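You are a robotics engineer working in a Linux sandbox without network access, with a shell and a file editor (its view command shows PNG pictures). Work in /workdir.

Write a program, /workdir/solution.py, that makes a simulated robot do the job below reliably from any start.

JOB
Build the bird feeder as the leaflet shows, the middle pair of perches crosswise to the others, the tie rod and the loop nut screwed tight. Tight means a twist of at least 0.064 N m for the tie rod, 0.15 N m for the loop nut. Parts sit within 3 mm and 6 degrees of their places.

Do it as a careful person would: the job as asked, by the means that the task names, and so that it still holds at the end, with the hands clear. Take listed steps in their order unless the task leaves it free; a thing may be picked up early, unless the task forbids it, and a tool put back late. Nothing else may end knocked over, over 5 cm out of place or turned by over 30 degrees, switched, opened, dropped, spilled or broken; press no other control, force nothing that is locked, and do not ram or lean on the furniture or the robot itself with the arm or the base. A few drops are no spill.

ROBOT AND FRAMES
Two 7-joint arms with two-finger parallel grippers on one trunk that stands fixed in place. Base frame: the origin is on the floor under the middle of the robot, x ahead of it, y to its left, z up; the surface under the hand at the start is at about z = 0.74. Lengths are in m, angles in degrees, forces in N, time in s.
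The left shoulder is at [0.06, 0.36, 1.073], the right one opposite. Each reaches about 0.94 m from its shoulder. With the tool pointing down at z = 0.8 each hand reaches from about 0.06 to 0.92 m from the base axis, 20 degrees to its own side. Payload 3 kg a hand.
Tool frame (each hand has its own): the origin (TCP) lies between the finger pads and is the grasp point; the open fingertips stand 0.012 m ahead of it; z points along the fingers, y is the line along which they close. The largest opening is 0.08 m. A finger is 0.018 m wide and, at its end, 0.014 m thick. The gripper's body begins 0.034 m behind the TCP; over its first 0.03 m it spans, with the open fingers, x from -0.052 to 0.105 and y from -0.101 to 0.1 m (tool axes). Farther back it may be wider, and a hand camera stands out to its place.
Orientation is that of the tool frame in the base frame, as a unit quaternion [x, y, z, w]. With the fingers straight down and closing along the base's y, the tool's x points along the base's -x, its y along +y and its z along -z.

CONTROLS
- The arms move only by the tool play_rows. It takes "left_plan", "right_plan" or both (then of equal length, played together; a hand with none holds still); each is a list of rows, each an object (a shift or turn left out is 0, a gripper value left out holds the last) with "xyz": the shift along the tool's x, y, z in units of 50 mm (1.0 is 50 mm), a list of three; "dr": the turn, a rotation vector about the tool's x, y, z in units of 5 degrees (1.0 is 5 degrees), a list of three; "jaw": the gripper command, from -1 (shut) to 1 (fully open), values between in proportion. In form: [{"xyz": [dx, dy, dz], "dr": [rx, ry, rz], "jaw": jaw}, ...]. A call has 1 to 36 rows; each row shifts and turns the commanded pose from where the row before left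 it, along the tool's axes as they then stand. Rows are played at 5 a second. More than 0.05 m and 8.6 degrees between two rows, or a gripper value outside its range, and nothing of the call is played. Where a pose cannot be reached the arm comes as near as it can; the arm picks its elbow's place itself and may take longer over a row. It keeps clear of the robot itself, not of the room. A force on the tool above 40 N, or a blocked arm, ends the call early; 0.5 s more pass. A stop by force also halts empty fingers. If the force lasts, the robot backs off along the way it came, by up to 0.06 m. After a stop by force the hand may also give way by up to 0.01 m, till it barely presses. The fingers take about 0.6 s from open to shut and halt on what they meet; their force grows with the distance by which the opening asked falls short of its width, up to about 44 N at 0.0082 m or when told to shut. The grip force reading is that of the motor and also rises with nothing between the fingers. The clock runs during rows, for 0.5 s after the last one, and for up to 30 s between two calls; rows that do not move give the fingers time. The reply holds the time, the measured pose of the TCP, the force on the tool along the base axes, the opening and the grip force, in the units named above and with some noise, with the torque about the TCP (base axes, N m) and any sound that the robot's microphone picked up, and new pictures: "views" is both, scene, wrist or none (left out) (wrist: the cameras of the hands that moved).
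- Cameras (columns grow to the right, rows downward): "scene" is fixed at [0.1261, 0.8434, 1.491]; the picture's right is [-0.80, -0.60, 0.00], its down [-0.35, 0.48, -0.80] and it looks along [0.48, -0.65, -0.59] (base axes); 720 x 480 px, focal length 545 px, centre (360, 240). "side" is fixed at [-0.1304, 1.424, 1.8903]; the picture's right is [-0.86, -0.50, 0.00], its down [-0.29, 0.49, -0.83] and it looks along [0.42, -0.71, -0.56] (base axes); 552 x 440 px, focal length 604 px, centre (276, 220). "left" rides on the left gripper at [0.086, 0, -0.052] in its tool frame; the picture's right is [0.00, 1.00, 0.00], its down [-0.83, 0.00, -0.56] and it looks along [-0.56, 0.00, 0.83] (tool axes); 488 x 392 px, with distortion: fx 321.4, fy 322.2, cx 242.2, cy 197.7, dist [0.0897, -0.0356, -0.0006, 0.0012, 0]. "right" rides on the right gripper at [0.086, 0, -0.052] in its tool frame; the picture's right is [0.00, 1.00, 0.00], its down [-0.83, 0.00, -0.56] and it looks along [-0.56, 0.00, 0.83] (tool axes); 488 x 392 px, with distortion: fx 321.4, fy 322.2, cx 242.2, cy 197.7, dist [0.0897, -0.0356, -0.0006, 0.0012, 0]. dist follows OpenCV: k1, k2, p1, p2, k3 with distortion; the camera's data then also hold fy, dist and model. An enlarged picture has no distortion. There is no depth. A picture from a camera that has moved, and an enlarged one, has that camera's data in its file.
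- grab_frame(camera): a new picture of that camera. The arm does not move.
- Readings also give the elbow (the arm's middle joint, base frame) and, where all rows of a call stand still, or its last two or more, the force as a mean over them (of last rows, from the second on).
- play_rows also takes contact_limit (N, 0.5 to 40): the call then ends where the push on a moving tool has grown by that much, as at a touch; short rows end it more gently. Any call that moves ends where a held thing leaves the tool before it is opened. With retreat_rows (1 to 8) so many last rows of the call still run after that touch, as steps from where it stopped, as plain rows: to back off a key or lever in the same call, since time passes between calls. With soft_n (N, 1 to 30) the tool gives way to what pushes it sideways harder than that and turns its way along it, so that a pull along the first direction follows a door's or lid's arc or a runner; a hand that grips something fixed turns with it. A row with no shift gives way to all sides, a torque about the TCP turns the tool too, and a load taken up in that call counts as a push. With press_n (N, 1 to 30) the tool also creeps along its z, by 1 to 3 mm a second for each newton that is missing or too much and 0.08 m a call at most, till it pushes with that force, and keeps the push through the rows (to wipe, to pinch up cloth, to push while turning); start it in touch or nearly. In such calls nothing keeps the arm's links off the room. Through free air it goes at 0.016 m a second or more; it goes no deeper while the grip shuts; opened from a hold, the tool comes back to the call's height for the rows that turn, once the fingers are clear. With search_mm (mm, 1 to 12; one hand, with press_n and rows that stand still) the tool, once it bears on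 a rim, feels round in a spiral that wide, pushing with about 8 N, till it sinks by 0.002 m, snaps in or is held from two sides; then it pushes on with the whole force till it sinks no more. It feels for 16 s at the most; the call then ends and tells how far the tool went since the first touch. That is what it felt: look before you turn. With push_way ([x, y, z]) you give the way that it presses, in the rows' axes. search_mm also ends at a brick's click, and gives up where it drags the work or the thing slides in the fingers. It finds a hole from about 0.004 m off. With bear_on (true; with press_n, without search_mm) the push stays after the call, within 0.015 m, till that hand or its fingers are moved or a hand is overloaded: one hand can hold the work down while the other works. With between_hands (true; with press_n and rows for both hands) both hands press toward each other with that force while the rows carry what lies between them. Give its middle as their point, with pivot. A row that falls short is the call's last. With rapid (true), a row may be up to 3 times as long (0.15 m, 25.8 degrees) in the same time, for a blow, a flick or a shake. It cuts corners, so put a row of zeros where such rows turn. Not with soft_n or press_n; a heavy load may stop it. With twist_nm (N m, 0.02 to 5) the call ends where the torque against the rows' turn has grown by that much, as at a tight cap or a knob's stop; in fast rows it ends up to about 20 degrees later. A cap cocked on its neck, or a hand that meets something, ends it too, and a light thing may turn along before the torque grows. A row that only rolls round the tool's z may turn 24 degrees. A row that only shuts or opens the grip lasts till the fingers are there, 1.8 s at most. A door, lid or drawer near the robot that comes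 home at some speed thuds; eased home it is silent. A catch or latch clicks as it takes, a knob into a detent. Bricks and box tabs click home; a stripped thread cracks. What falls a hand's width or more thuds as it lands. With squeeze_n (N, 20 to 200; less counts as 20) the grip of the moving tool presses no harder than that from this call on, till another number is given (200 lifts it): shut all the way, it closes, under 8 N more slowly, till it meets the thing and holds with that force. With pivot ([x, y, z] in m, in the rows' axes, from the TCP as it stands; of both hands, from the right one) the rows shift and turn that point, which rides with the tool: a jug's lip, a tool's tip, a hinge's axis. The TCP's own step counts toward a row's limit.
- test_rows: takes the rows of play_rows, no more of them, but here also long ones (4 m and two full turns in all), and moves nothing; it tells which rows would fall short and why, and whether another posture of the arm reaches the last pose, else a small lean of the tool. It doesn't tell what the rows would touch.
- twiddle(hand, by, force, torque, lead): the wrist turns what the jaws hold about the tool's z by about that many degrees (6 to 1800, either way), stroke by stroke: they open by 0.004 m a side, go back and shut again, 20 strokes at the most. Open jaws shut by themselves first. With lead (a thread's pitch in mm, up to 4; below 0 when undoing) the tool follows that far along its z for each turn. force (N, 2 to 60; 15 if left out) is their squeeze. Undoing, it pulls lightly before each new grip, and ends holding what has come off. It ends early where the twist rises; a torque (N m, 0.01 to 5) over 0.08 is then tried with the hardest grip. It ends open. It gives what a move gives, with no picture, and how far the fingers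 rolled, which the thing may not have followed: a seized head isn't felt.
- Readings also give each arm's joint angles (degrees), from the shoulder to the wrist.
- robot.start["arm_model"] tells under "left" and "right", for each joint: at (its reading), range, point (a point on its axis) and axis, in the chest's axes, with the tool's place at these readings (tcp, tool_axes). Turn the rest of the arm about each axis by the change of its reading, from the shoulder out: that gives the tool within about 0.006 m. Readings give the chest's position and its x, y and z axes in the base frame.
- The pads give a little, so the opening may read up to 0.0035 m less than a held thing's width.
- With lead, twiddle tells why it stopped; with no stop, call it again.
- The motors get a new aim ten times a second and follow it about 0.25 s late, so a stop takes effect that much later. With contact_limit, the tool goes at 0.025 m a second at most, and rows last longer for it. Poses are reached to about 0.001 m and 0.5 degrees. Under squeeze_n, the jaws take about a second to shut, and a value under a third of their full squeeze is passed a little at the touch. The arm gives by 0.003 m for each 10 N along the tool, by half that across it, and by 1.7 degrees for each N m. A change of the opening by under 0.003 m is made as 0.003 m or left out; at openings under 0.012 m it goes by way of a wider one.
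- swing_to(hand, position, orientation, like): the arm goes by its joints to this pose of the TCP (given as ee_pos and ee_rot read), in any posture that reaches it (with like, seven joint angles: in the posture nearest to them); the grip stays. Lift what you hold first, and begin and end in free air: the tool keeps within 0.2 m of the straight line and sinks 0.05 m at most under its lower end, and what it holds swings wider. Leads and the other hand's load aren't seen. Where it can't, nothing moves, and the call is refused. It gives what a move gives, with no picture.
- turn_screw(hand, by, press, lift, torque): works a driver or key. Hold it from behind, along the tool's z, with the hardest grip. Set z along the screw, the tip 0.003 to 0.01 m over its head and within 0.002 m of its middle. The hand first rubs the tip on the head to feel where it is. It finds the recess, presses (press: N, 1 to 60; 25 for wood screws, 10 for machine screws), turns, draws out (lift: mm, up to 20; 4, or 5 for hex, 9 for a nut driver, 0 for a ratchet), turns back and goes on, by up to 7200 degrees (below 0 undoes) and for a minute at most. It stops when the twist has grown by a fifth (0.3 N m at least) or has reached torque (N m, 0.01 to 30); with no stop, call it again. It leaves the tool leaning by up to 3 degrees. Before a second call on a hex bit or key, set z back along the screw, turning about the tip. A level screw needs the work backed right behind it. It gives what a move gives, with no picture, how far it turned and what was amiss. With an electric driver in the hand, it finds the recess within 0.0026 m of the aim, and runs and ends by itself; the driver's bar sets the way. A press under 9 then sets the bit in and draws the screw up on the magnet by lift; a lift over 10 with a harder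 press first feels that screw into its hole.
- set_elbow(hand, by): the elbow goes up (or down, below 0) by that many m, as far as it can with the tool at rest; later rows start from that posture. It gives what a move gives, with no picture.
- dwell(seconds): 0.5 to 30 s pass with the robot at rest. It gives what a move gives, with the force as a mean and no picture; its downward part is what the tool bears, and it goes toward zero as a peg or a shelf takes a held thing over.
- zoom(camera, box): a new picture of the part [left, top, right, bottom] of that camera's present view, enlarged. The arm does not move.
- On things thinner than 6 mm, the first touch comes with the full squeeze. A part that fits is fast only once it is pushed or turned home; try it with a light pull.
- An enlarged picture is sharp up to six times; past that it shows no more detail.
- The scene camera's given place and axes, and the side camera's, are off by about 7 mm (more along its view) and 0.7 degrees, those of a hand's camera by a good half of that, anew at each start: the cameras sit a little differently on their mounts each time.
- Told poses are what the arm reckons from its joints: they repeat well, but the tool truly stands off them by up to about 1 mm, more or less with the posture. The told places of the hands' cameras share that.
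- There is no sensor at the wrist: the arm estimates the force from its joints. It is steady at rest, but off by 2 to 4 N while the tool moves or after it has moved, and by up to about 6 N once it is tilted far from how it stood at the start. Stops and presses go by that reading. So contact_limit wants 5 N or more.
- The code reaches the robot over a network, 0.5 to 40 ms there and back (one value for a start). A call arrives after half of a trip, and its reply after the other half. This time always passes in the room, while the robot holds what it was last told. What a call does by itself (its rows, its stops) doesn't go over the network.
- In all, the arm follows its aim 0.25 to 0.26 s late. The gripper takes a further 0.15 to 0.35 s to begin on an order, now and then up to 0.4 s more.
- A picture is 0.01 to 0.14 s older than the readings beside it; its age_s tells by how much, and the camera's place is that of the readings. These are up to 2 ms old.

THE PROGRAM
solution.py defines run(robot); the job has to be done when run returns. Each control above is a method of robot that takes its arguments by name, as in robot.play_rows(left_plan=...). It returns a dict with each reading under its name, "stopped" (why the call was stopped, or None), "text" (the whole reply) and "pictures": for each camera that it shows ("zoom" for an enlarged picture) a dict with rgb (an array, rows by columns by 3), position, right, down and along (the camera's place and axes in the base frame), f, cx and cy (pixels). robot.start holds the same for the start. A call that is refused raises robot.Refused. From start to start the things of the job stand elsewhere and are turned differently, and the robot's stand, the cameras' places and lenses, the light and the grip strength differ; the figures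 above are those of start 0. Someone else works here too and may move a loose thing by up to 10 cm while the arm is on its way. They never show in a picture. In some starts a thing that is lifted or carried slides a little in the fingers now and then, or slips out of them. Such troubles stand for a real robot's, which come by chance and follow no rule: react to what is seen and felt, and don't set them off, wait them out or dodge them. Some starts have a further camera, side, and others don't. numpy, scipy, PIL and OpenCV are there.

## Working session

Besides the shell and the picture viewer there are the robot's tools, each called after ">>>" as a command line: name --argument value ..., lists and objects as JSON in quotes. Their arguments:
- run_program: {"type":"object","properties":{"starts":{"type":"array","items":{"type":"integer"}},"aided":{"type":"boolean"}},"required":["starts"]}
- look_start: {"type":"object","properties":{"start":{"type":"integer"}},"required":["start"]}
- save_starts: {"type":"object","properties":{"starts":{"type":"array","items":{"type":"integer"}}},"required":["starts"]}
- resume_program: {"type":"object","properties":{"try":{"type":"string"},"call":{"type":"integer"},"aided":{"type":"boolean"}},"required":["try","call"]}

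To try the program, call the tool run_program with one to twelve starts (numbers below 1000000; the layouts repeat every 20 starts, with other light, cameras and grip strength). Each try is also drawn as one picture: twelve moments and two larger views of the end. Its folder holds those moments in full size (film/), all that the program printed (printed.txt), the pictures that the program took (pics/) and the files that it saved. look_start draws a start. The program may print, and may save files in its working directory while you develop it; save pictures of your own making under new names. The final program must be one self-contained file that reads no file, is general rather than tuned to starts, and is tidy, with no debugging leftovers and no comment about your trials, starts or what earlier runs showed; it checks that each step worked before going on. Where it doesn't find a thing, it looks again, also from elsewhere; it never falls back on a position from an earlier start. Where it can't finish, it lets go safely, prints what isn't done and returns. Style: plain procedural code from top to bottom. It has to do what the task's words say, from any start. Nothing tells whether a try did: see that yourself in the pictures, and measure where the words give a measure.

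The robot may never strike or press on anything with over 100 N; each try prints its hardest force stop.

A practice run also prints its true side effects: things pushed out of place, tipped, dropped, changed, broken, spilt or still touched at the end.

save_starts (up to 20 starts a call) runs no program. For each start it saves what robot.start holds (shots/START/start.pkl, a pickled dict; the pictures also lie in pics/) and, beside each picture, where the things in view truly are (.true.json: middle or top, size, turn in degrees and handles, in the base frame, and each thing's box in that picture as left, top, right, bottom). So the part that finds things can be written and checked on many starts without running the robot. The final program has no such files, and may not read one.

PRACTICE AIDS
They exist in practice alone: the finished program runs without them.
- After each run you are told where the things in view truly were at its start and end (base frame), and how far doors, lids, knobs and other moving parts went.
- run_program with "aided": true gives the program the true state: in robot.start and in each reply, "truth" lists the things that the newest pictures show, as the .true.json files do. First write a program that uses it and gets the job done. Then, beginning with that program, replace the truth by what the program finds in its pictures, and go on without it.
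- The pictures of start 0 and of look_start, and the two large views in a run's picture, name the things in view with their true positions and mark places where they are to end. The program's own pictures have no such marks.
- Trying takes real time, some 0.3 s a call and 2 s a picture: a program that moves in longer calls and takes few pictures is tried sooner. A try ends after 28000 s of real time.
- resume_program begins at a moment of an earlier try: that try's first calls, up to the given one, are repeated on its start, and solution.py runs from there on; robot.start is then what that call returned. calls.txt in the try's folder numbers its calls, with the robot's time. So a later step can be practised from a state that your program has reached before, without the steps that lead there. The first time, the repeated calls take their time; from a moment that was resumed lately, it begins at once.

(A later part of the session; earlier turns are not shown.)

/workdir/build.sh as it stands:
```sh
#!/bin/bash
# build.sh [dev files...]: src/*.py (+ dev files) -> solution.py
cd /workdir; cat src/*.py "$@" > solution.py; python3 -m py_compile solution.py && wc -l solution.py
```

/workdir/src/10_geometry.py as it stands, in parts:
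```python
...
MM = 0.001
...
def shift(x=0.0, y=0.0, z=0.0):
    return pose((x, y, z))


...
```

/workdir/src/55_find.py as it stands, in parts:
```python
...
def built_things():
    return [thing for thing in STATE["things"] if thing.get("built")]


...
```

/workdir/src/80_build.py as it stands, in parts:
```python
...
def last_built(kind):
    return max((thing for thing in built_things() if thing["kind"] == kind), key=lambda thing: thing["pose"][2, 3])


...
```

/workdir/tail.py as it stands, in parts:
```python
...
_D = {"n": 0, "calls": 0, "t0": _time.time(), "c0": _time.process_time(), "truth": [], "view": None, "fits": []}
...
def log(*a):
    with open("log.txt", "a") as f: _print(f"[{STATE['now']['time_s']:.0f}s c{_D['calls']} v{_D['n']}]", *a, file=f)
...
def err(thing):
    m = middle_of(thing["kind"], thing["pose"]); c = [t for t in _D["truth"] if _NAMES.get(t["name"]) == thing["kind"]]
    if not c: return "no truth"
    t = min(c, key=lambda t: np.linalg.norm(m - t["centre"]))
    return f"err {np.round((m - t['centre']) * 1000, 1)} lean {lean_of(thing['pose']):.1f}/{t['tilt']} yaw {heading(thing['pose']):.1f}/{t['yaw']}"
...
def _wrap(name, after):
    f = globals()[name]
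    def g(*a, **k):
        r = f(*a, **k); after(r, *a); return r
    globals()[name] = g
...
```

```bash
cd /workdir && cat src/70_handle.py
```

```text
# ---------------------------------------------------------------- taking parts, putting them down, handing them over

MIDDLE = np.array([0.45, 0.0, TABLE])       # of the part of the table that both hands reach
MEETING_SPOTS = [(x, y, TABLE + z) for x, z in ((0.42, 0.17), (0.58, 0.17), (0.4, 0.32), (0.56, 0.42))
                 for y in (-0.2, 0.0, 0.2)]


def approach(place, grip):
    """The tool's poses on the way to a grip, from where it takes a last look."""
    end = place @ grip["pose"]
    return [shift(z=0.055) @ end @ shift(z=-0.03), shift(z=0.04) @ end, shift(z=0.02) @ end, end]


def troubles_at(hand, place):
    """How often something has gone wrong with a hand's tool at about this pose."""
    apart = [difference(place, tried) for name, tried in STATE["troubles"] if name == hand]
    return sum(distance < 0.015 and angle < 20 for distance, angle in apart)


def find_ways(hand, kind, places, grips, tree, path_to=approach, margin=0.003):
    """The ways in which a hand can have a part at one of some places in one of some grips, the easiest first.

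    Ways that have gone wrong twice are left out.
    """
    ways = []
    for opening in sorted({grip["opening"] for grip in grips}):
        options = [{"hand": hand, "grip": grip, "number": number, "place": place @ symmetry}
                   for grip in grips if grip["opening"] == opening
                   for number, place in enumerate(places) for symmetry in SYMMETRIES[kind]]
        paths = [path_to(option["place"], option["grip"]) for option in options]
        for cost, k, first in workable(hand, paths, hand_boxes(opening), tree, margin):
            troubles = troubles_at(hand, paths[k][-1])
            if troubles < 2:
                ways.append({**options[k], "cost": cost + troubles, "posture": first})
    return sorted(ways, key=cost_of)


def cost_of(way):
    return way["cost"]


def best_of_each_grip(ways):
    return list({(way["hand"], id(way["grip"])): way for way in ways[::-1]}.values())


def ways_to_take(thing, hand, grips, margin=0.002):
    return find_ways(hand, thing["kind"], [thing["pose"]], grips, surroundings(), margin=margin)


def ways_to_move(thing):
    """For each hand and grip the easiest way to pick a part up, if need be with barely open fingers."""
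    usual = FITTING[thing["kind"]] + CARRYING[thing["kind"]]
    narrow = [{**grip, "opening": grip["width"] + 7 * MM} for grip in usual + PICKING.get(thing["kind"], [])]
    ways = []
    for grips in (usual, narrow):
        ways = ways or [way for hand in HANDS for way in ways_to_take(thing, hand, grips, 0.0005)]
    return sorted(best_of_each_grip(sorted(ways, key=cost_of)), key=cost_of)


def present_grip(thing):
    return {**thing["grip"], "pose": inverse(thing["hold"])}


def sharpen(robot, hand, thing):
    """Measures a loose part from where the hand is about to take it; it may turn out to lie another way."""
    view = photograph(robot, hand, corners_of([thing]))
    views, seen, fits = thing.get("views", []) + [view], thing["pose"], []
    tries = [(seen, (4, 4, 1.2, 1, 1, 4), 0.0), (seen, (6, 6, 6, 7, 7, 7), 0.06)]
    tries += [(rival, (5, 5, 3, 3, 3, 7), 0.08) for rival in thing.pop("rivals", [])]
    for guess, spread, doubt in [(seen, (2, 2, 0.3, 1, 1, 0.01), 0.0)] if thing.get("standing") else tries:
        thing["pose"] = guess
        frame = guess if thing.get("standing") else shift(*middle_of(thing["kind"], guess))
        motion, share = measure(views, [thing], frame, spread, 10)
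        fits.append((share - doubt, motion @ guess))
        if max(fit[0] for fit in fits) > 0.7:
            break
    share, thing["pose"] = max(fits, key=lambda fit: fit[0])
    if min(share, share_shown([view], [thing])) < SEEN:
        STATE["misleading"] += thing.get("views", [])
        raise Hitch(f"the {thing['kind']} isn't where it was seen")
    thing["views"] = views[:2]


def measure_hold(views, thing):
    """Finds how a part sits in the fingers, which it may have slid or swung in."""
    frame, first = tool_pose(thing["hand"]), thing["first hold"]
    swing = np.degrees(0.003 / SHAPES[thing["kind"]]["radius"])
    close, wide = (1.5, 0.5, 1.5, 0.5, min(swing, 3), 0.7), (5, 1, 5, 2, min(4 * swing, 10), 3)
    tries = [(0, close, 4, 0.0, 0.6), (0, wide, 14, 0.05, 0.5)]
    tries += [(angle, wide, 10, 0.12, 0.6) for angle in (12, -12, 24, -24, 40, -40)]
    fits = []
    for angle, spread, search, doubt, enough in tries:
        thing["pose"] = frame @ shift(z=0.005) @ turn("y", angle) @ shift(z=-0.005) @ first
        motion, share = measure(views, [thing], frame, spread, search)
        fits.append((share - doubt, inverse(frame) @ motion @ thing["pose"], doubt))
        if max(fit[0] for fit in fits) > enough and (doubt or difference(motion @ frame, frame)[0] < 0.003):
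            break
    share, hold, doubt = max(fits, key=lambda fit: fit[0])
    if share >= SEEN:
        thing.update({"hold": hold, "first hold": hold if doubt else first})
    thing["pose"] = frame @ thing["hold"]
    if share < SEEN:
        raise Hitch(f"the {thing['kind']} doesn't sit in the fingers as it should")


def look_at_hold(robot, thing):
    """Measures how a part sits in the fingers; tells whether the hand's camera could make that out."""
    try:
        measure_hold([photograph(robot, thing["hand"], corners_of([thing]))], thing)
    except Hitch as hitch:
        print("Going by the last look:", hitch)
        return False
    return True


def grasp(robot, hand, thing, grip):
    shut(robot, hand, 36)
    if not -0.005 < gap(hand) - grip["width"] < 0.003 or gap(hand) < 0.0015:
        set_opening(robot, hand, grip["opening"])
        raise Hitch(f"the fingers have missed the {thing['kind']}")
    thing.update(hand=hand, grip=grip, width=gap(hand), standing=False, views=[])
    thing["hold"] = thing["first hold"] = inverse(grip["pose"])
    note(STATE["now"])


def way_out(robot, hand):
    """Takes a hand back, turned as it is, along the way by which it came in among the things."""
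    while STATE.get(("way out", hand)):
        glide(robot, hand, pose(STATE["way out", hand].pop(0)[:3, 3], tool_pose(hand)[:3, :3]), 0.008)


def reach_for(robot, thing, way):
    """Brings the open fingers round a part; gives False if a last look calls for another way."""
    hand, grip = way["hand"], way["grip"]
    thing["pose"] = way["place"]
    STATE["troubles"].append((hand, way["place"] @ grip["pose"]))
    set_opening(robot, hand, grip["opening"])
    travel(robot, hand, way["posture"])
    sharpen(robot, hand, thing)
    path = approach(thing["pose"], grip)
    distance, angle = difference(path[0], tool_pose(hand))
    room = hand_room(np.array(path), hand_boxes(grip["opening"]), surroundings()).min()
    if distance > 0.02 or angle > 12 or room < 0.0003:
        return False
    STATE["way out", hand] = [path[1], path[0]]
    if not (glide(robot, hand, path[1], 0.012) and feel_to(robot, hand, path[-1])):
        raise Hitch(f"the hand can't get to the {thing['kind']}")
    settle(robot, hand, path[-1], 0.0007)
    return True


def take(robot, thing, way):
    """Picks a part up, and off the tie rod if it is on that; gives False if a last look calls for another way."""
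    if not reach_for(robot, thing, way):
        return False
    hand = way["hand"]
    grasp(robot, hand, thing, way["grip"])
    STATE["troubles"].pop()
    rise = TABLE + ROD_TOP + 0.025 - thing["pose"][2, 3] if thing.pop("on rod", False) else 0.08
    STATE["way out", hand] = [shift(z=rise) @ tool_pose(hand)]
    way_out(robot, hand)
    return True


def look_again(robot, thing):
    """Measures a loose part from a second side as well, which tells how high it lies and how it leans."""
    middle = middle_of(thing["kind"], thing["pose"])
    sharpen(robot, look_at(robot, free_hands(middle), middle, (0.2, 0.27), (-10, 5), away_from=thing["views"]), thing)


def beyond_reach(point):
    """How far a point on the table lies beyond where a hand reaches with ease."""
    return max(min(np.linalg.norm((point - STATE["arm", hand]["points"][0])[:2]) for hand in HANDS) - 0.75, 0)


def ways_to_nudge(thing):
    """Ways in which a hand's shut fingers can come down beside a part and push it to a freer or nearer spot."""
    kind, tree, cloud = thing["kind"], surroundings(thing), cloud_of([thing])[1:]
    foot, back = shift(*middle_of(kind, thing["pose"])[:2], cloud[:, 2].min() + 0.014), SHAPES[kind]["radius"] + 0.024
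    stops = [(-back, 0.09), (-back, 0.0), (0.035 - back, 0.0), (0.07 - back, 0.0), (0.07 - back, 0.09)]
    paths, merits = [], []
    for way in quarters(24):
        room = [min(tree.query(cloud + length * way[:3, 0])[0].min(), FAR) for length in (0, 0.02, 0.05)]
        end = apply(foot @ way, (0.05, 0, 0))
        nearer = beyond_reach(foot[:3, 3]) - beyond_reach(end)
        if min(room[1:]) >= min(room[0] - 0.0015, 0.002) and end[0] > 0.25 and nearer >= 0:
            paths += [[foot @ way @ shift(along, aside, up) @ tool(yaw, tilt) for along, up in stops]
                      for aside in (0, 0.008, -0.008) for yaw in range(0, 360, 90) for tilt in (0, 20, -20, 45, -45)]
            merits += [2 * room[-1] / FAR + 100 * nearer] * (len(paths) - len(merits))
    return [{"hand": hand, "posture": first, "path": paths[k], "cost": cost - merits[k]}
            for hand in HANDS for cost, k, first in workable(hand, paths, hand_boxes(0.0), tree, 0.0005, 300)]


def nudge(robot, thing):
    """Pushes a part that lies too cramped or too far out for any grip along the table; tells whether it could."""
    ways = ways_to_nudge(thing)
    if not ways:
        return False
    way = travel_to_first(robot, sorted(ways, key=cost_of))
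    hand, path = way["hand"], way["path"]
    shut(robot, hand, 20)
    if feel_to(robot, hand, path[1]):
        feel_to(robot, hand, path[3], limit=7.0)
    STATE["way out", hand] = [shift(z=0.09) @ tool_pose(hand)]
    way_out(robot, hand)
    thing.update(pose=shift(*0.6 * (path[3] - path[1])[:3, 3]) @ thing["pose"], views=[])
    return True


def free_places(thing, near, rest, spots=6):
    """Poses in which a part could lie in some way on about so many open spots of the table, near a point."""
    kind, tree = thing["kind"], cKDTree(surroundings(thing).data[:, :2])
    grid = np.stack(np.meshgrid(np.arange(0.28, 0.8, 0.02), np.arange(-0.6, 0.6, 0.02)), -1).reshape(-1, 2)
    room = tree.query(grid)[0] - min(SHAPES[kind]["radius"], 0.05)
    merit = np.minimum(room, 0.08) - 0.25 * np.linalg.norm(grid - near[:2], axis=1)
    beyond = [STATE["area"].find_simplex(grid + 0.015 * way[:2, 0]) < 0 for way in quarters(4)]
    merit[(room < 0.008) | np.any(beyond, 0)] = -np.inf
    places = []
    while np.isfinite(merit.max()) and len(places) < 8 * spots:
        spot = grid[merit.argmax()]
        merit[np.linalg.norm(grid - spot, axis=1) < 0.07] = -np.inf
        turned = [shift(*spot) @ way @ shift(*-middle_of(kind, rest)[:2]) @ rest for way in quarters(8)]
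        places += [place for place in turned if tree.query(apply(place, SHAPES[kind]["cloud"])[:, :2])[0].min() > 0.008]
    return places


def ways_to_put(thing, near, places=()):
    """Ways to lay a held part on the table: at one of some places, else near a point, best the right way up."""
    hand, kind, grips = thing["hand"], thing["kind"], [present_grip(thing)]
    as_held = rests(kind, *(pose(rotation=(tool(0, tilt) @ thing["hold"])[:3, :3]) for tilt in (0, -25)))
    ways = find_ways(hand, kind, places, grips, surroundings(), margin=0.001)
    for rest in RESTS[kind] + [shift(z=height) @ rest for height in (0.002, 0.015) for rest in as_held]:
        ways = ways or find_ways(hand, kind, free_places(thing, near, rest), grips, surroundings(), margin=0.001)
    return ways


def hold_aside(robot, hand):
    """Takes a held part out of the other hand's way, if it can be to low over an open spot of the table."""
    side = 1 if hand == "left" else -1
    ways = [way for way in ways_to_put(held_by(hand), MIDDLE + (0, 0.5 * side, 0))
            if side * (way["place"] - last_built("dish")["pose"])[1, 3] > 0.18]
    travel_to_first(robot, ways[:3] + [{"hand": hand, "posture": STATE["home", hand]}])


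def put_down(robot, hand, places=()):
    """Lays the held part on the table, best at one of some places; a hanging tie rod is handed over for that."""
    thing = held_by(hand)
    if thing["grip"] is FITTING["rod"][0]:
        hand_over(robot, hand, righting_grips("rod"))
        hand = other(hand)
    look_at_hold(robot, thing)
    ways = ways_to_put(thing, (tool_pose(hand)[:3, 3] + MIDDLE) / 2, places)
    if not ways:
        raise Hitch(f"there is no way to put the {thing['kind']} down")
    way = travel_to_first(robot, ways)
    path = approach(way["place"], way["grip"])
    STATE["way out", hand] = [path[1], path[0]]
    glide(robot, hand, path[2], 0.01)
    feel_to(robot, hand, shift(z=0.001) @ path[-1], 0.003)
    release(robot, hand)
    thing["score"] = 0.5
    way_out(robot, hand)


def plan_relay(thing, takes, fitters, spots=6):
    """A way to take a part, and places to lay it on from which a hand can take it to build it in."""
    kind, tree = thing["kind"], surroundings(thing, extra=cloud_of(site()))
    places = free_places(thing, MIDDLE, RESTS[kind][0], spots)
    goals = sorted((way for hand, grips in fitters.items() for way in find_ways(hand, kind, places, grips, tree)),
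                   key=cost_of)[:2 * spots]
    plans = []
    for first in takes[:3 * spots]:
        puts = find_ways(first["hand"], kind, [goal["place"] for goal in goals], [first["grip"]], tree)
        if puts:
            plans.append((first["cost"] + puts[0]["cost"], first, [goals[put["number"]]["place"] for put in puts[:3]]))
    return min(plans, key=lambda plan: plan[0])[1:] if plans else None


def backed(place):
    """The tool's poses on its way straight in to a pose."""
    return [place @ shift(z=-back) for back in (0.06, 0.03, 0.0)]


def meeting_poses(kind, giver, given, taken):
    """A part's poses, round the origin, in which two tools hold it from their own sides; the tie rod hangs upright."""
    middle = (given[:3, 3] + taken[:3, 3]) / 2
    if kind == "rod":
        return [quarter @ shift(*-middle) for quarter in quarters(8)]
    apart = unit(taken[:3, 2] - given[:3, 2]) * (1 if giver == "left" else -1)
    both = unit(-given[:3, 2] - taken[:3, 2] + 0.02 * np.cross(apart, (0.3, 0.5, 0.8)))
    frame = pose(middle, np.column_stack([np.cross(apart, both), apart, both]))
    return [turn("y", roll) @ inverse(frame) for roll in (0, -45, -90)]


def plan_meeting(kind, giver, given, grips):
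    """Where two hands can meet so that the other one gets a part in one of some grips: a cost and their ways."""
    taker, tree = other(giver), surroundings()
    crowd = cKDTree(np.concatenate([apply(given["pose"], box_points(hand_boxes(opening)))
                                    for opening in (given["width"], given["opening"])] + [SHAPES[kind]["cloud"]]))
    pairs = [(grip, symmetry) for grip in grips for symmetry in SYMMETRIES[kind][::1 + len(SYMMETRIES[kind]) // 9]]
    rooms = [hand_room(np.array(backed(symmetry @ grip["pose"])), hand_boxes(grip["opening"]), crowd, -1.0).min()
             for grip, symmetry in pairs]
    options = []
    for k in np.argsort(rooms)[::-1][:4]:
        grip, symmetry = pairs[k]
        options += [(grip, symmetry, shift(*spot) @ place, 0.004 / rooms[k] + 3 * (spot[2] - TABLE))
                    for place in meeting_poses(kind, giver, given["pose"], symmetry @ grip["pose"])
                    for spot in MEETING_SPOTS if rooms[k] > 0.003]
    if not options:
        return None
    boxes = hand_boxes(given["opening"])
    gives = workable(giver, [backed(place @ given["pose"])[::-1] for _, _, place, _ in options],
                     boxes + [part_box(kind, inverse(given["pose"]))], tree, 0.02)
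    plans = []
    for cost, number, first in gives[:12]:
        grip, symmetry, place, extra = options[number]
        ways = workable(taker, [backed(place @ symmetry @ grip["pose"])], hand_boxes(grip["opening"]), tree, 0.02)
        if ways and arm_room(taker, ways[0][2][None], cKDTree(arm_cloud(giver, first, given["opening"])))[0] > 0.015:
            plans.append({"cost": cost + ways[0][0] + extra, "postures": (first, ways[0][2]), "grip": grip,
                          "symmetry": symmetry})
    return min(plans, key=cost_of, default=None)


def plan_handover(thing, takes, fitters):
    """A way to take a part from which the other hand can take it over to build it in."""
    plans = []
    for first in takes:
        meeting = plan_meeting(thing["kind"], first["hand"], first["grip"], fitters.get(other(first["hand"]), []))
        if meeting:
            plans.append((first["cost"] + meeting["cost"], first))
        if len(plans) == 4:
            break
    return min(plans, key=lambda plan: plan[0])[1] if plans else None


def hand_over(robot, giver, grips):
    thing, taker = held_by(giver), other(giver)
    measure_hold([photograph(robot, giver, corners_of([thing]))], thing)
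    meeting = plan_meeting(thing["kind"], giver, present_grip(thing), grips)
    if meeting is None:
        raise Hitch(f"the hands can't meet to pass the {thing['kind']}")
    grip, given = meeting["grip"], thing["grip"]
    set_opening(robot, taker, grip["opening"])
    travel(robot, giver, meeting["postures"][0])
    swing_there(robot, taker, meeting["postures"][1])
    views = [photograph(robot, hand, corners_of([thing])) for hand in (giver, taker)]
    measure_hold(views[:1], thing)
    middle = shift(*middle_of(thing["kind"], thing["pose"]))
    motion, share = measure(views[1:], [thing], middle, (2, 2, 2, 1.5, 1.5, 1.5), 6)
    if share < SEEN:
        raise Hitch(f"the {taker} hand doesn't see the {thing['kind']} that it is to take")
    path = backed(motion @ thing["pose"] @ meeting["symmetry"] @ grip["pose"])
    STATE["way out", taker] = path[:1]
    if not (glide(robot, taker, path[1], 0.01) and feel_to(robot, taker, path[2])):
        raise Hitch(f"the {taker} hand can't get to the {thing['kind']}")
    settle(robot, taker, path[2], 0.0005)
    grasp(robot, taker, thing, grip)
    STATE["way out", taker], STATE["way out", giver] = [], backed(tool_pose(giver))[:1]
    set_opening(robot, giver, given["opening"])
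    way_out(robot, giver)
    park(robot, giver)


def righting_grips(kind):
    """The grips in which a part can be laid down the right way up."""
    grips = [grip for grip in FITTING[kind] + CARRYING[kind] if (RESTS[kind][0] @ grip["pose"])[2, 2] < -0.45]
    return [grip for grip in grips if hand_room((RESTS[kind][0] @ grip["pose"])[None], hand_boxes(grip["opening"]),
                                                cKDTree(cloud_of([])))[0] > 0.002]


def rearrange(robot, thing, takes, fitters):
    """Takes a part that can't be taken as it is to be fitted; hands it to a hand that fits it, or lays it better."""
    kind = thing["kind"]
    first, places = plan_relay(thing, takes, fitters) or (None, ())
    takers = None
    for grips in (fitters, dict.fromkeys(HANDS, righting_grips(kind))):
        if first is None and (first := plan_handover(thing, takes, grips)):
            takers = grips
    if first is None:
        anywhere = RANDOM.permutation(free_places(thing, MIDDLE, RESTS[kind][0]))[:6]
        first, places = plan_relay(thing, takes, fitters, 18) or (takes[0], anywhere)
    if take(robot, thing, first):
        if takers:
            hand_over(robot, first["hand"], takers[other(first["hand"])])
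        if takers is not fitters:
            put_down(robot, thing["hand"], places)
```

```bash
cd /workdir && cat > d_cock.py <<'EOF'

_descend = descend
def descend(robot, thing, place, heights):
    n = len(built_things()); h = int(abs(robot.start["left_ee_pos"][0]) * 1e4 + abs(robot.start["right_ee_pos"][1]) * 1e4)
    mode = h % 2
    if mode == 0 and n in (6, 7, 10, 14) and len(heights) == 6:
        _D["c", n] = _D.get(("c", n), 0) + 1
        if _D["c", n] == 1:
            size = (1.3, 1.7, 2.1)[(h // 2 + n) % 3] * MM; a = np.radians((h * 37 + n * 100) % 360)
            place = shift(size * np.cos(a), size * np.sin(a)) @ place; log("TEST offset", size, a)
    if mode == 1 and thing["kind"] in ("tube", "block"):
        a = np.radians((h * 37) % 360); place = shift(0.8 * MM * np.cos(a), 0.8 * MM * np.sin(a)) @ place; log("TEST bias", a)
    return _descend(robot, thing, place, heights)
_wrap("sight_top_tube", lambda r, robot, h: log("  top tube", err(last_built("tube")), "off rod", ((last_built("tube")["pose"] - last_built("rod")["pose"])[:2, 3] * 1000).round(1)))
EOF
./build.sh tail.py d_cock.py; cat ov.sh; cat ov.py | head -40
```

```text
2732 solution.py
#!/bin/bash
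for d in runs/$1_start*; do echo "== $d"; grep -E "PRINT|passed its limit|Error" $d/log.txt | grep -vE "feeder is built|TEST|from elsewhere|left out" | uniq -c -f3 | cut -c5-150 | head -${2:-12}; done
from dims import *
# overlay with hand-set dims:  python3 ov.py name 'k=v,k=v' idx...
name=sys.argv[1]; fn,p,vs,fixed=CASES[name]; p={**p,**eval('dict('+sys.argv[2]+')')}; sh=make_shape(fn(p)); ims=[]
for k in map(int,sys.argv[3:]):
    v=rawview(vs[k][0]); g,f=fit_edges([v],sh,vs[k][1],[.006,.006,.006]+([1,1,2] if name not in('nut','perch') else [3,3,3]),0.008)
    print(g[:3,3],round(lean_of(g),1),round(heading(g),1),round(f,2), 'mm/px',round(1000*project(v,g[:3,3])[1]/v['f']/1.6,3)); ims.append(draw(v,[(sh,g)]))
mont(ims,'v/a.png',2,780)
```

>>> run_program --starts '[0,3,6,10,13,19]' --aided true

```text
start 0: the program ran to its end; ended at 1419 s after 872 calls; force stops 0; side effects: none; picture: runs/042_start0/film.png
truly, at the start (base frame, m): feeder dish middle [0.595, 0.028, 0.75], turned 173.0 degrees; seed cone middle [0.492, 0.382, 0.754], turned 149.0 degrees; port block middle [0.38, 0.133, 0.759], turned -79.0 degrees; perch middle [0.73, -0.099, 0.746], turned 173.0 degrees; perch middle [0.632, -0.17, 0.761], turned 179.0 degrees; seed tube middle [0.38, 0.28, 0.765], turned 109.0 degrees; port block middle [0.48, 0.233, 0.759], turned -104.0 degrees; perch middle [0.632, -0.206, 0.761], turned 179.0 degrees; perch middle [0.631, -0.242, 0.761], turned 179.0 degrees; seed tube middle [0.407, 0.404, 0.765], turned 107.0 degrees; port block middle [0.615, 0.203, 0.759], turned -148.0 degrees; perch middle [0.631, -0.278, 0.761], turned 179.0 degrees; perch middle [0.63, -0.314, 0.761], turned 179.0 degrees; seed tube middle [0.571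, 0.369, 0.765], turned -57.0 degrees; feeder roof middle [0.448, -0.159, 0.76], turned -12.0 degrees; tie rod middle [0.652, -0.361, 0.888], turned -91.0 degrees
truly, at the end (base frame, m): feeder dish middle [0.596, 0.036, 0.75], turned -8.0 degrees; seed cone middle [0.596, 0.036, 0.774], turned -3.0 degrees; port block middle [0.595, 0.036, 0.774], turned -98.0 degrees; perch middle [0.604, 0.096, 0.765], turned 82.0 degrees; perch middle [0.587, -0.024, 0.765], turned -98.0 degrees; seed tube middle [0.596, 0.036, 0.969], turned -98.0 degrees; port block middle [0.596, 0.037, 0.93], turned 82.0 degrees; perch middle [0.588, -0.024, 0.921], turned -98.0 degrees; perch middle [0.534, 0.044, 0.843], turned 172.0 degrees; seed tube middle [0.595, 0.036, 0.891], turned -97.0 degrees; port block middle [0.595, 0.036, 0.852], turned 172.0 degrees; perch middle [0.655, 0.029, 0.843], turned -8.0 degrees; perch middle [0.604, 0.097, 0.921], turned 82.0 degrees; seed tube middle [0.595, 0.036, 0.813], turned -8.0 degrees; feeder roof middle [0.596, 0.036, 1.009], turned 172.0 degrees; tie rod middle [0.596, 0.036, 0.896], turned -37.0 degrees

start 3: the program ran to its end; ended at 1368 s after 858 calls; force stops 0; side effects: none; picture: runs/042_start3/film.png
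truly, at the start (base frame, m): feeder dish middle [0.466, -0.001, 0.75], turned 169.0 degrees; seed cone middle [0.374, 0.168, 0.754], turned -45.0 degrees; port block middle [0.484, 0.239, 0.759], turned 27.0 degrees; perch middle [0.586, 0.11, 0.746], turned 87.0 degrees; perch middle [0.656, -0.13, 0.761], turned -162.0 degrees; seed tube middle [0.589, 0.207, 0.765], turned -101.0 degrees; port block middle [0.642, -0.014, 0.759], turned -178.0 degrees; perch middle [0.667, -0.164, 0.761], turned -162.0 degrees; perch middle [0.678, -0.198, 0.761], turned -162.0 degrees; seed tube middle [0.431, 0.353, 0.765], turned 59.0 degrees; port block middle [0.677, 0.18, 0.759], turned -84.0 degrees; perch middle [0.69, -0.232, 0.761], turned -162.0 degrees; perch middle [0.652, -0.294, 0.746], turned -156.0 degrees; seed tube middle [0.713, 0.295, 0.765], turned -68.0 degrees; feeder roof middle [0.503, -0.244, 0.76], turned -160.0 degrees; tie rod middle [0.737, -0.304, 0.888], turned -72.0 degrees
truly, at the end (base frame, m): feeder dish middle [0.474, 0.004, 0.75], turned -169.0 degrees; seed cone middle [0.473, 0.004, 0.774], turned 144.0 degrees; port block middle [0.474, 0.005, 0.93], turned 12.0 degrees; perch middle [0.415, -0.008, 0.921], turned -168.0 degrees; perch middle [0.414, -0.008, 0.765], turned -169.0 degrees; seed tube middle [0.474, 0.005, 0.891], turned -169.0 degrees; port block middle [0.474, 0.004, 0.774], turned -169.0 degrees; perch middle [0.534, 0.017, 0.921], turned 12.0 degrees; perch middle [0.486, -0.055, 0.843], turned -79.0 degrees; seed tube middle [0.474, 0.004, 0.969], turned 12.0 degrees; port block middle [0.474, 0.004, 0.852], turned -79.0 degrees; perch middle [0.462, 0.064, 0.843], turned 101.0 degrees; perch middle [0.534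, 0.016, 0.765], turned 11.0 degrees; seed tube middle [0.474, 0.004, 0.813], turned 101.0 degrees; feeder roof middle [0.474, 0.004, 1.009], turned -78.0 degrees; tie rod middle [0.474, 0.003, 0.896], turned 136.0 degrees

start 6: the program ran to its end; ended at 1747 s after 1060 calls; force stops 0; side effects: none; picture: runs/042_start6/film.png
truly, at the start (base frame, m): feeder dish middle [0.614, 0.254, 0.75], turned 1.0 degrees; seed cone middle [0.605, 0.507, 0.754], turned -43.0 degrees; port block middle [0.382, 0.329, 0.759], turned -67.0 degrees; perch middle [0.611, -0.021, 0.746], turned -24.0 degrees; perch middle [0.727, -0.075, 0.761], turned 164.0 degrees; seed tube middle [0.449, 0.465, 0.765], turned 126.0 degrees; port block middle [0.496, 0.639, 0.759], turned -115.0 degrees; perch middle [0.717, -0.109, 0.761], turned 164.0 degrees; perch middle [0.707, -0.144, 0.761], turned 164.0 degrees; seed tube middle [0.463, 0.173, 0.765], turned 154.0 degrees; port block middle [0.626, 0.072, 0.759], turned 18.0 degrees; perch middle [0.697, -0.178, 0.761], turned 164.0 degrees; perch middle [0.686, -0.213, 0.761], turned 164.0 degrees; seed tube middle [0.386, 0.551, 0.765], turned -175.0 degrees; feeder roof middle [0.428, 0.002, 0.76], turned 56.0 degrees; tie rod middle [0.695, -0.264, 0.888], turned -106.0 degrees
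truly, at the end (base frame, m): feeder dish middle [0.62, 0.257, 0.75], turned 100.0 degrees; seed cone middle [0.619, 0.256, 0.774], turned 98.0 degrees; port block middle [0.619, 0.256, 0.852], turned 100.0 degrees; perch middle [0.68, 0.266, 0.921], turned 9.0 degrees; perch middle [0.68, 0.267, 0.765], turned 10.0 degrees; seed tube middle [0.62, 0.255, 0.891], turned -170.0 degrees; port block middle [0.62, 0.256, 0.774], turned 10.0 degrees; perch middle [0.609, 0.316, 0.843], turned 100.0 degrees; perch middle [0.559, 0.246, 0.765], turned -170.0 degrees; seed tube middle [0.619, 0.256, 0.813], turned 10.0 degrees; port block middle [0.62, 0.256, 0.93], turned -171.0 degrees; perch middle [0.56, 0.246, 0.921], turned -171.0 degrees; perch middle [0.63, 0.196, 0.843], turned -80.0 degrees; seed tube middle [0.62, 0.257, 0.969], turned -171.0 degrees; feeder roof middle [0.62, 0.257, 1.009], turned 9.0 degrees; tie rod middle [0.62, 0.257, 0.896], turned -19.0 degrees

start 10: the program ran to its end; ended at 1417 s after 876 calls; force stops 0; side effects: none; picture: runs/042_start10/film.png
truly, at the start (base frame, m): feeder dish middle [0.49, 0.061, 0.75], turned -2.0 degrees; seed cone middle [0.495, 0.337, 0.754], turned -92.0 degrees; port block middle [0.63, 0.315, 0.759], turned 71.0 degrees; perch middle [0.624, -0.005, 0.746], turned 156.0 degrees; perch middle [0.707, -0.125, 0.761], turned -177.0 degrees; seed tube middle [0.618, 0.492, 0.765], turned 63.0 degrees; port block middle [0.499, 0.431, 0.759], turned 91.0 degrees; perch middle [0.745, -0.164, 0.757], turned -141.0 degrees; perch middle [0.703, -0.218, 0.761], turned -164.0 degrees; seed tube middle [0.482, 0.25, 0.765], turned 156.0 degrees; port block middle [0.72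, 0.15, 0.759], turned -175.0 degrees; perch middle [0.713, -0.252, 0.761], turned -164.0 degrees; perch middle [0.723, -0.287, 0.761], turned -164.0 degrees; seed tube middle [0.743, 0.352, 0.765], turned -158.0 degrees; feeder roof middle [0.542, -0.209, 0.76], turned -165.0 degrees; tie rod middle [0.758, -0.325, 0.888], turned -74.0 degrees
truly, at the end (base frame, m): feeder dish middle [0.491, 0.061, 0.75], turned -3.0 degrees; seed cone middle [0.491, 0.061, 0.774], turned 129.0 degrees; port block middle [0.49, 0.061, 0.93], turned 176.0 degrees; perch middle [0.55, 0.057, 0.921], turned -4.0 degrees; perch middle [0.486, 0.0, 0.843], turned -94.0 degrees; seed tube middle [0.49, 0.061, 0.891], turned -4.0 degrees; port block middle [0.49, 0.061, 0.852], turned -94.0 degrees; perch middle [0.494, 0.121, 0.843], turned 86.0 degrees; perch middle [0.552, 0.058, 0.765], turned -4.0 degrees; seed tube middle [0.491, 0.061, 0.813], turned -4.0 degrees; port block middle [0.491, 0.061, 0.774], turned 176.0 degrees; perch middle [0.43, 0.065, 0.765], turned 176.0 degrees; perch middle [0.429, 0.065, 0.921], turned 176.0 degrees; seed tube middle [0.49, 0.061, 0.969], turned 86.0 degrees; feeder roof middle [0.49, 0.061, 1.009], turned 176.0 degrees; tie rod middle [0.491, 0.061, 0.896], turned 117.0 degrees

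start 13: the program ran to its end; ended at 1384 s after 853 calls; force stops 0; side effects: none; picture: runs/042_start13/film.png
truly, at the start (base frame, m): feeder dish middle [0.508, -0.05, 0.75], turned -100.0 degrees; seed cone middle [0.572, 0.119, 0.754], turned -52.0 degrees; port block middle [0.341, 0.034, 0.759], turned -84.0 degrees; perch middle [0.646, -0.068, 0.746], turned -64.0 degrees; perch middle [0.743, -0.273, 0.746], turned -70.0 degrees; seed tube middle [0.646, 0.132, 0.765], turned -165.0 degrees; port block middle [0.476, 0.184, 0.759], turned -77.0 degrees; perch middle [0.588, -0.294, 0.761], turned 175.0 degrees; perch middle [0.585, -0.33, 0.761], turned 175.0 degrees; seed tube middle [0.344, 0.408, 0.765], turned -94.0 degrees; port block middle [0.518, 0.305, 0.759], turned -166.0 degrees; perch middle [0.582, -0.366, 0.761], turned 175.0 degrees; perch middle [0.579, -0.402, 0.761], turned 175.0 degrees; seed tube middle [0.374, 0.151, 0.765], turned -113.0 degrees; feeder roof middle [0.442, -0.267, 0.76], turned 142.0 degrees; tie rod middle [0.598, -0.45, 0.888], turned -95.0 degrees
truly, at the end (base frame, m): feeder dish middle [0.512, -0.054, 0.75], turned 179.0 degrees; seed cone middle [0.512, -0.055, 0.774], turned 170.0 degrees; port block middle [0.512, -0.053, 0.93], turned -1.0 degrees; perch middle [0.573, -0.054, 0.765], turned -1.0 degrees; perch middle [0.452, -0.053, 0.765], turned 179.0 degrees; seed tube middle [0.513, -0.053, 0.813], turned -91.0 degrees; port block middle [0.513, -0.053, 0.852], turned -91.0 degrees; perch middle [0.512, -0.114, 0.843], turned -91.0 degrees; perch middle [0.514, 0.008, 0.843], turned 89.0 degrees; seed tube middle [0.512, -0.054, 0.969], turned 89.0 degrees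; port block middle [0.513, -0.054, 0.774], turned 179.0 degrees; perch middle [0.451, -0.052, 0.921], turned 179.0 degrees; perch middle [0.573, -0.054, 0.921], turned -1.0 degrees; seed tube middle [0.513, -0.053, 0.891], turned -1.0 degrees; feeder roof middle [0.512, -0.054, 1.009], turned -91.0 degrees; tie rod middle [0.512, -0.054, 0.896], turned 31.0 degrees

start 19: the program ran to its end; ended at 1695 s after 1014 calls; force stops 0; side effects: none; picture: runs/042_start19/film.png
truly, at the start (base frame, m): feeder dish middle [0.401, 0.18, 0.75], turned -85.0 degrees; seed cone middle [0.593, 0.454, 0.754], turned -11.0 degrees; port block middle [0.476, 0.498, 0.759], turned -131.0 degrees; perch middle [0.334, 0.059, 0.746], turned 87.0 degrees; perch middle [0.449, -0.004, 0.746], turned 86.0 degrees; seed tube middle [0.674, 0.422, 0.765], turned 90.0 degrees; port block middle [0.507, 0.348, 0.759], turned -26.0 degrees; perch middle [0.653, -0.036, 0.761], turned -180.0 degrees; perch middle [0.653, -0.072, 0.761], turned -180.0 degrees; seed tube middle [0.581, 0.553, 0.765], turned -137.0 degrees; port block middle [0.625, 0.146, 0.759], turned -46.0 degrees; perch middle [0.653, -0.108, 0.761], turned -180.0 degrees; perch middle [0.653, -0.144, 0.761], turned -180.0 degrees; seed tube middle [0.389, 0.615, 0.765], turned -151.0 degrees; feeder roof middle [0.409, -0.34, 0.76], turned -9.0 degrees; tie rod middle [0.676, -0.191, 0.888], turned -90.0 degrees
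truly, at the end (base frame, m): feeder dish middle [0.386, 0.184, 0.75], turned -132.0 degrees; seed cone middle [0.386, 0.184, 0.774], turned -72.0 degrees; port block middle [0.386, 0.183, 0.93], turned 47.0 degrees; perch middle [0.341, 0.225, 0.843], turned 138.0 degrees; perch middle [0.345, 0.138, 0.765], turned -132.0 degrees; seed tube middle [0.386, 0.184, 0.969], turned -43.0 degrees; port block middle [0.386, 0.184, 0.774], turned -132.0 degrees; perch middle [0.427, 0.229, 0.765], turned 48.0 degrees; perch middle [0.431, 0.143, 0.843], turned -42.0 degrees; seed tube middle [0.386, 0.183, 0.813], turned 48.0 degrees; port block middle [0.386, 0.184, 0.852], turned -42.0 degrees; perch middle [0.344, 0.138, 0.921], turned -133.0 degrees; perch middle [0.427, 0.228, 0.921], turned 47.0 degrees; seed tube middle [0.386, 0.183, 0.891], turned -43.0 degrees; feeder roof middle [0.386, 0.184, 1.009], turned 46.0 degrees; tie rod middle [0.386, 0.184, 0.896], turned 78.0 degrees
```

```bash
cd /workdir; for d in runs/042_start*; do echo "== $d"; grep -E "PRINT|passed its limit|Error|TEST offset|top tube|seated False" $d/log.txt | grep -vE "from elsewhere|left out" | cut -c1-170 | head -30; grep -c "TEST bias" $d/log.txt; done
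```

```text
== runs/042_start0
[1132s c708 v157]   top tube err [-0.6  1.5 -0. ] lean 0.0/0 yaw -73.8/107.0 off rod [ 0.  -1.4]
[1415s c871 v176] PRINT The feeder is built.
6
== runs/042_start10
[1142s c718 v163]   top tube err [-0.1  0.7  0.6] lean 0.0/0 yaw 37.6/128.0 off rod [-2.4 -1.3]
[1415s c875 v186] PRINT The feeder is built.
6
== runs/042_start13
[603s c346 v76] TEST offset 0.0021000000000000003 4.572762640225143
[610s c353 v76] PRINT Fitting the tube: the tube doesn't go into its seat.
[681s c396 v88] TEST offset 0.0013000000000000002 0.03490658503988659
[853s c516 v116] TEST offset 0.0013000000000000002 5.270894341022875
[1081s c677 v155] TEST offset 0.0017 5.969026041820607
[1119s c705 v162]   top tube err [-0.3  0.3  0.5] lean 0.0/0 yaw 14.8/-75.0 off rod [-0.3 -2.3]
[1380s c852 v181] PRINT The feeder is built.
0
== runs/042_start19
[286s c143 v34] PRINT Fitting the cone: the fingers have missed the cone.
[622s c351 v81] TEST offset 0.0021000000000000003 4.468042885105484
[673s c385 v88] TEST offset 0.0013000000000000002 6.213372137099813
[757s c445 v101] PRINT Fitting the perch: the perch has slipped out of the fingers.
[946s c561 v131] TEST offset 0.0013000000000000002 5.1661745859032155
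[1098s c659 v153] PRINT Fitting the perch: a swing fell short: stopped (left hand): the arm was blocked (forearm on something outside); the commanded pose is now the meas
[1110s c669 v155] PRINT Fitting the perch: the perch can't be fitted as it was held.
[1189s c710 v164] PRINT Fitting the perch: the perch can't be fitted as it was held.
[1322s c789 v184] TEST offset 0.0017 5.8643062867009474
[1332s c799 v185]   seated False err [-0.6  0.9 -0.2] lean 4.0/6 yaw -120.9/-30.0
[1334s c801 v186]   seated False err [-0.7  0.1  0.7] lean 6.0/6 yaw -120.3/-30.0
[1336s c803 v187]   seated False err [-0.7  0.1  0.7] lean 5.9/6 yaw -120.3/-30.0
[1336s c803 v187] PRINT Fitting the tube: the tube doesn't sit right.
[1357s c809 v190]   seated False err [-0.9 -0.6  1.8] lean 6.1/6 yaw -29.9/-30.0
[1359s c811 v191]   seated False err [-1.2 -0.5  1.7] lean 5.7/6 yaw -119.9/-30.0
[1361s c813 v192]   seated False err [-1.3 -0.5  1.6] lean 6.0/6 yaw -119.8/-30.0
[1426s c860 v204]   top tube err [-0.6  0.7  0.6] lean 0.0/0 yaw -122.8/-33.0 off rod [ 0.8 -0.1]
[1689s c1012 v223] PRINT The feeder is built.
0
== runs/042_start3
[123s c49 v19] PRINT Fitting the rod: the rod has slipped out of the fingers.
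[185s c81 v30] PRINT Fitting the rod: the rod has slid in the fingers.
[529s c294 v69] PRINT Fitting the perch: the perch doesn't go into its seat.
[1128s c714 v174]   top tube err [ 0.8 -0.6  0.5] lean 0.0/0 yaw 27.9/28.0 off rod [-0.1  2.8]
[1366s c857 v191] PRINT The feeder is built.
6
== runs/042_start6
[362s c194 v43] PRINT Fitting the block: the hand can't get to the block.
[464s c264 v62] PRINT Fitting the perch: the perch doesn't go into its seat.
[611s c361 v86] TEST offset 0.0021000000000000003 3.735004599267865
[663s c391 v93] PRINT Fitting the block: the tube isn't where it was seen.
[686s c403 v95] PRINT Fitting the block: the block can't be fitted as it was held.
[736s c435 v104] TEST offset 0.0013000000000000002 5.480333851262195
[951s c574 v135] TEST offset 0.0013000000000000002 4.4331363000655974
[1006s c610 v140] PRINT Fitting the block: the block can't be fitted as it was held.
[1106s c673 v157] PRINT Fitting the perch: the perch has moved in the fingers, and leaves the arm no room.
[1161s c711 v164] PRINT Fitting the perch: the perch has slipped out of the fingers.
[1178s c718 v167]   seated False err [ 56.2 -61.7  72.9] lean 3.8/5 yaw -3.0/87.0
[1180s c720 v168]   seated False err [ 59.4 -61.7  73.3] lean 3.1/5 yaw -2.4/87.0
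[1182s c722 v169]   seated False err [ 56.3 -62.2  76.5] lean 4.8/5 yaw -6.0/87.0
[1216s c740 v172] PRINT Fitting the perch: the perch isn't where it was seen.
[1353s c824 v197] PRINT Fitting the tube: the tube has slipped out of the fingers.
[1426s c873 v215] TEST offset 0.0017 5.1312680008633285
[1460s c903 v222]   top tube err [ 1.9  0.4 -0. ] lean 0.0/0 yaw -153.0/27.0 off rod [3.7 0.9]
[1745s c1059 v243] PRINT The feeder is built.
0
```

```bash
cd /workdir && awk '/STEP 11 perch/,/STEP 13/' runs/042_start19/log.txt | grep -v "  fit " | cut -c1-220 | head -70
```

```text
[1014s c610 v141] STEP 11 perch
[1022s c613 v142]   looked perch [('perch', 0.85, 'err [-0.5  0.5 -1.1] lean 2.0/2 yaw 179.9/-180.0')]
[1032s c618 v143]   sharpen left perch err [-1.  -0.2  0.8] lean 2.0/2 yaw -179.9/-180.0
[1038s c621 v143]   grasp left perch 0.0132
[1040s c623 v144]   hold err [-0.2  0.1  0. ] lean 1.4/2 yaw 179.5/179.0
[1053s c627 v144]   watcher right [0.6125 0.085  1.0475] perch way 58
[1054s c630 v146]   hold err [0.  0.9 0.8] lean 2.5/3 yaw 58.9/59.0
[1054s c630 v146]   support err [-0.3 -0.2  0.9] lean 0.0/0 yaw 58.3/-122.0
[1056s c633 v148]   hold err [0.1 0.5 0.6] lean 0.1/0 yaw 58.0/58.0
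[1056s c633 v148]   support err [-0.1 -0.1  0.4] lean 0.0/0 yaw 58.3/-122.0
[1063s c640 v148]   descend True [-0.1  0.1 -0. ] [-0.2, 0.6, 0.8]
[1067s c645 v150]   seated True err [-0.1 -0.3  0.6] lean 5.6/5 yaw 58.3/58.0
[1067s c645 v150] checkpoint s12 cpu 159 real 1696
[1067s c645 v150] STEP 12 perch
[1075s c648 v151]   looked perch [('perch', 0.75, 'err [-1.1  0.   0.3] lean 179.9/180 yaw 26.4/26.0')]
[1084s c652 v152]   sharpen left perch err [-1.1 -0.5  0.5] lean 179.8/180 yaw 26.4/26.0
[1089s c655 v152]   grasp left perch 0.0066
[1092s c657 v153]   hold err [-0.6 -0.8 -0.5] lean 177.7/180 yaw 27.5/27.0
[1094s c659 v153]   ! swing_to stopped (left hand): the arm was blocked (forearm on something outside); the commanded pos the left forearm leant on something, up to 40 N stops so far: 1
[1098s c659 v153] PRINT Fitting the perch: a swing fell short: stopped (left hand): the arm was blocked (forearm on something outside); the commanded pose is now the measured one.
[1098s c659 v153] checkpoint h3 cpu 163 real 1734
[1098s c660 v154]   hold err [-0.6 -0.4  0.9] lean 140.5/141 yaw 157.9/159.0
[1098s c661 v155]   hold err [-0.5 -0.2  0.3] lean 140.8/141 yaw 158.0/159.0
[1110s c669 v155]   put down left
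[1110s c669 v155] PRINT Fitting the perch: the perch can't be fitted as it was held.
[1110s c669 v155] checkpoint h4 cpu 164 real 1752
[1124s c673 v157]   located err [-1.6 -0.5  0. ] lean 0.0/0 yaw 148.2/58.0
[1132s c677 v158]   looked perch [('perch', 0.71, 'err [-0.7  0.3 -0. ] lean 179.9/180 yaw 45.9/45.0')]
[1142s c681 v159]   sharpen left perch err [-1.  -0.1  0.4] lean 179.4/180 yaw 45.3/45.0
[1148s c684 v159]   grasp left perch 0.0064
[1150s c686 v160]   hold err [0.2 0.2 1. ] lean 179.3/180 yaw 45.7/46.0
[1161s c693 v162]   hold err [-0.   1.   1.1] lean 102.0/100 yaw -92.4/-94.0
[1168s c699 v162]   grasp right perch 0.0132
[1174s c702 v162]   handed over from left
[1174s c703 v163]   hold err [-0.7 -0.1 -0.5] lean 100.0/100 yaw -91.0/-94.0
[1174s c704 v164]   hold err [-0.6 -0.5  0. ] lean 100.1/100 yaw -91.7/-94.0
[1189s c710 v164]   put down right
[1189s c710 v164] PRINT Fitting the perch: the perch can't be fitted as it was held.
[1189s c710 v164] checkpoint h5 cpu 179 real 1874
[1206s c715 v166]   located err [-1.7 -0.9  0. ] lean 0.0/0 yaw 148.0/58.0
[1210s c718 v167]   looked perch [('perch', 0.62, 'err [-0.8 -0.7 -0.2] lean 13.1/13 yaw -44.3/-45.0')]
[1220s c724 v168]   feeder err [-1.1  0.1  0. ] lean 0.0/0 yaw 148.1/58.0
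[1237s c734 v169]   feeder err [-1.9 -0.7  0. ] lean 0.0/0 yaw -31.4/-122.0
[1237s c734 v169]   turned (180,) err [-1.9 -0.7  0. ] lean 0.0/0 yaw -31.4/-122.0
[1254s c738 v170]   sharpen right perch err [ 0.1  1.3 -0.3] lean 13.9/13 yaw -44.4/-45.0
[1261s c742 v170]   grasp right perch 0.0132
[1263s c744 v171]   hold err [ 1.2 -0.4  0.3] lean 13.0/13 yaw -44.6/-45.0
[1270s c747 v171]   watcher left [0.3808 0.4635 1.027 ] perch way 59
[1272s c750 v173]   hold err [-0.3  1.2  1. ] lean 2.6/3 yaw 59.3/59.0
[1272s c750 v173]   support err [-0.2 -0.2  0.6] lean 0.0/0 yaw -121.3/58.0
[1273s c753 v175]   hold err [-0.7  0.5  0.9] lean 0.2/1 yaw 58.8/59.0
[1273s c753 v175]   support err [-0.2 -0.4  0.7] lean 0.0/0 yaw -121.3/58.0
[1280s c760 v175]   descend True [ 0.6 -0.4  1.1] [1.3, -0.8, -0.4]
[1285s c765 v177]   seated True err [-0.5  0.7  0.7] lean 5.2/5 yaw 58.5/58.0
[1285s c765 v177] checkpoint s13 cpu 205 real 2033
[1285s c765 v177] STEP 13 tube
```

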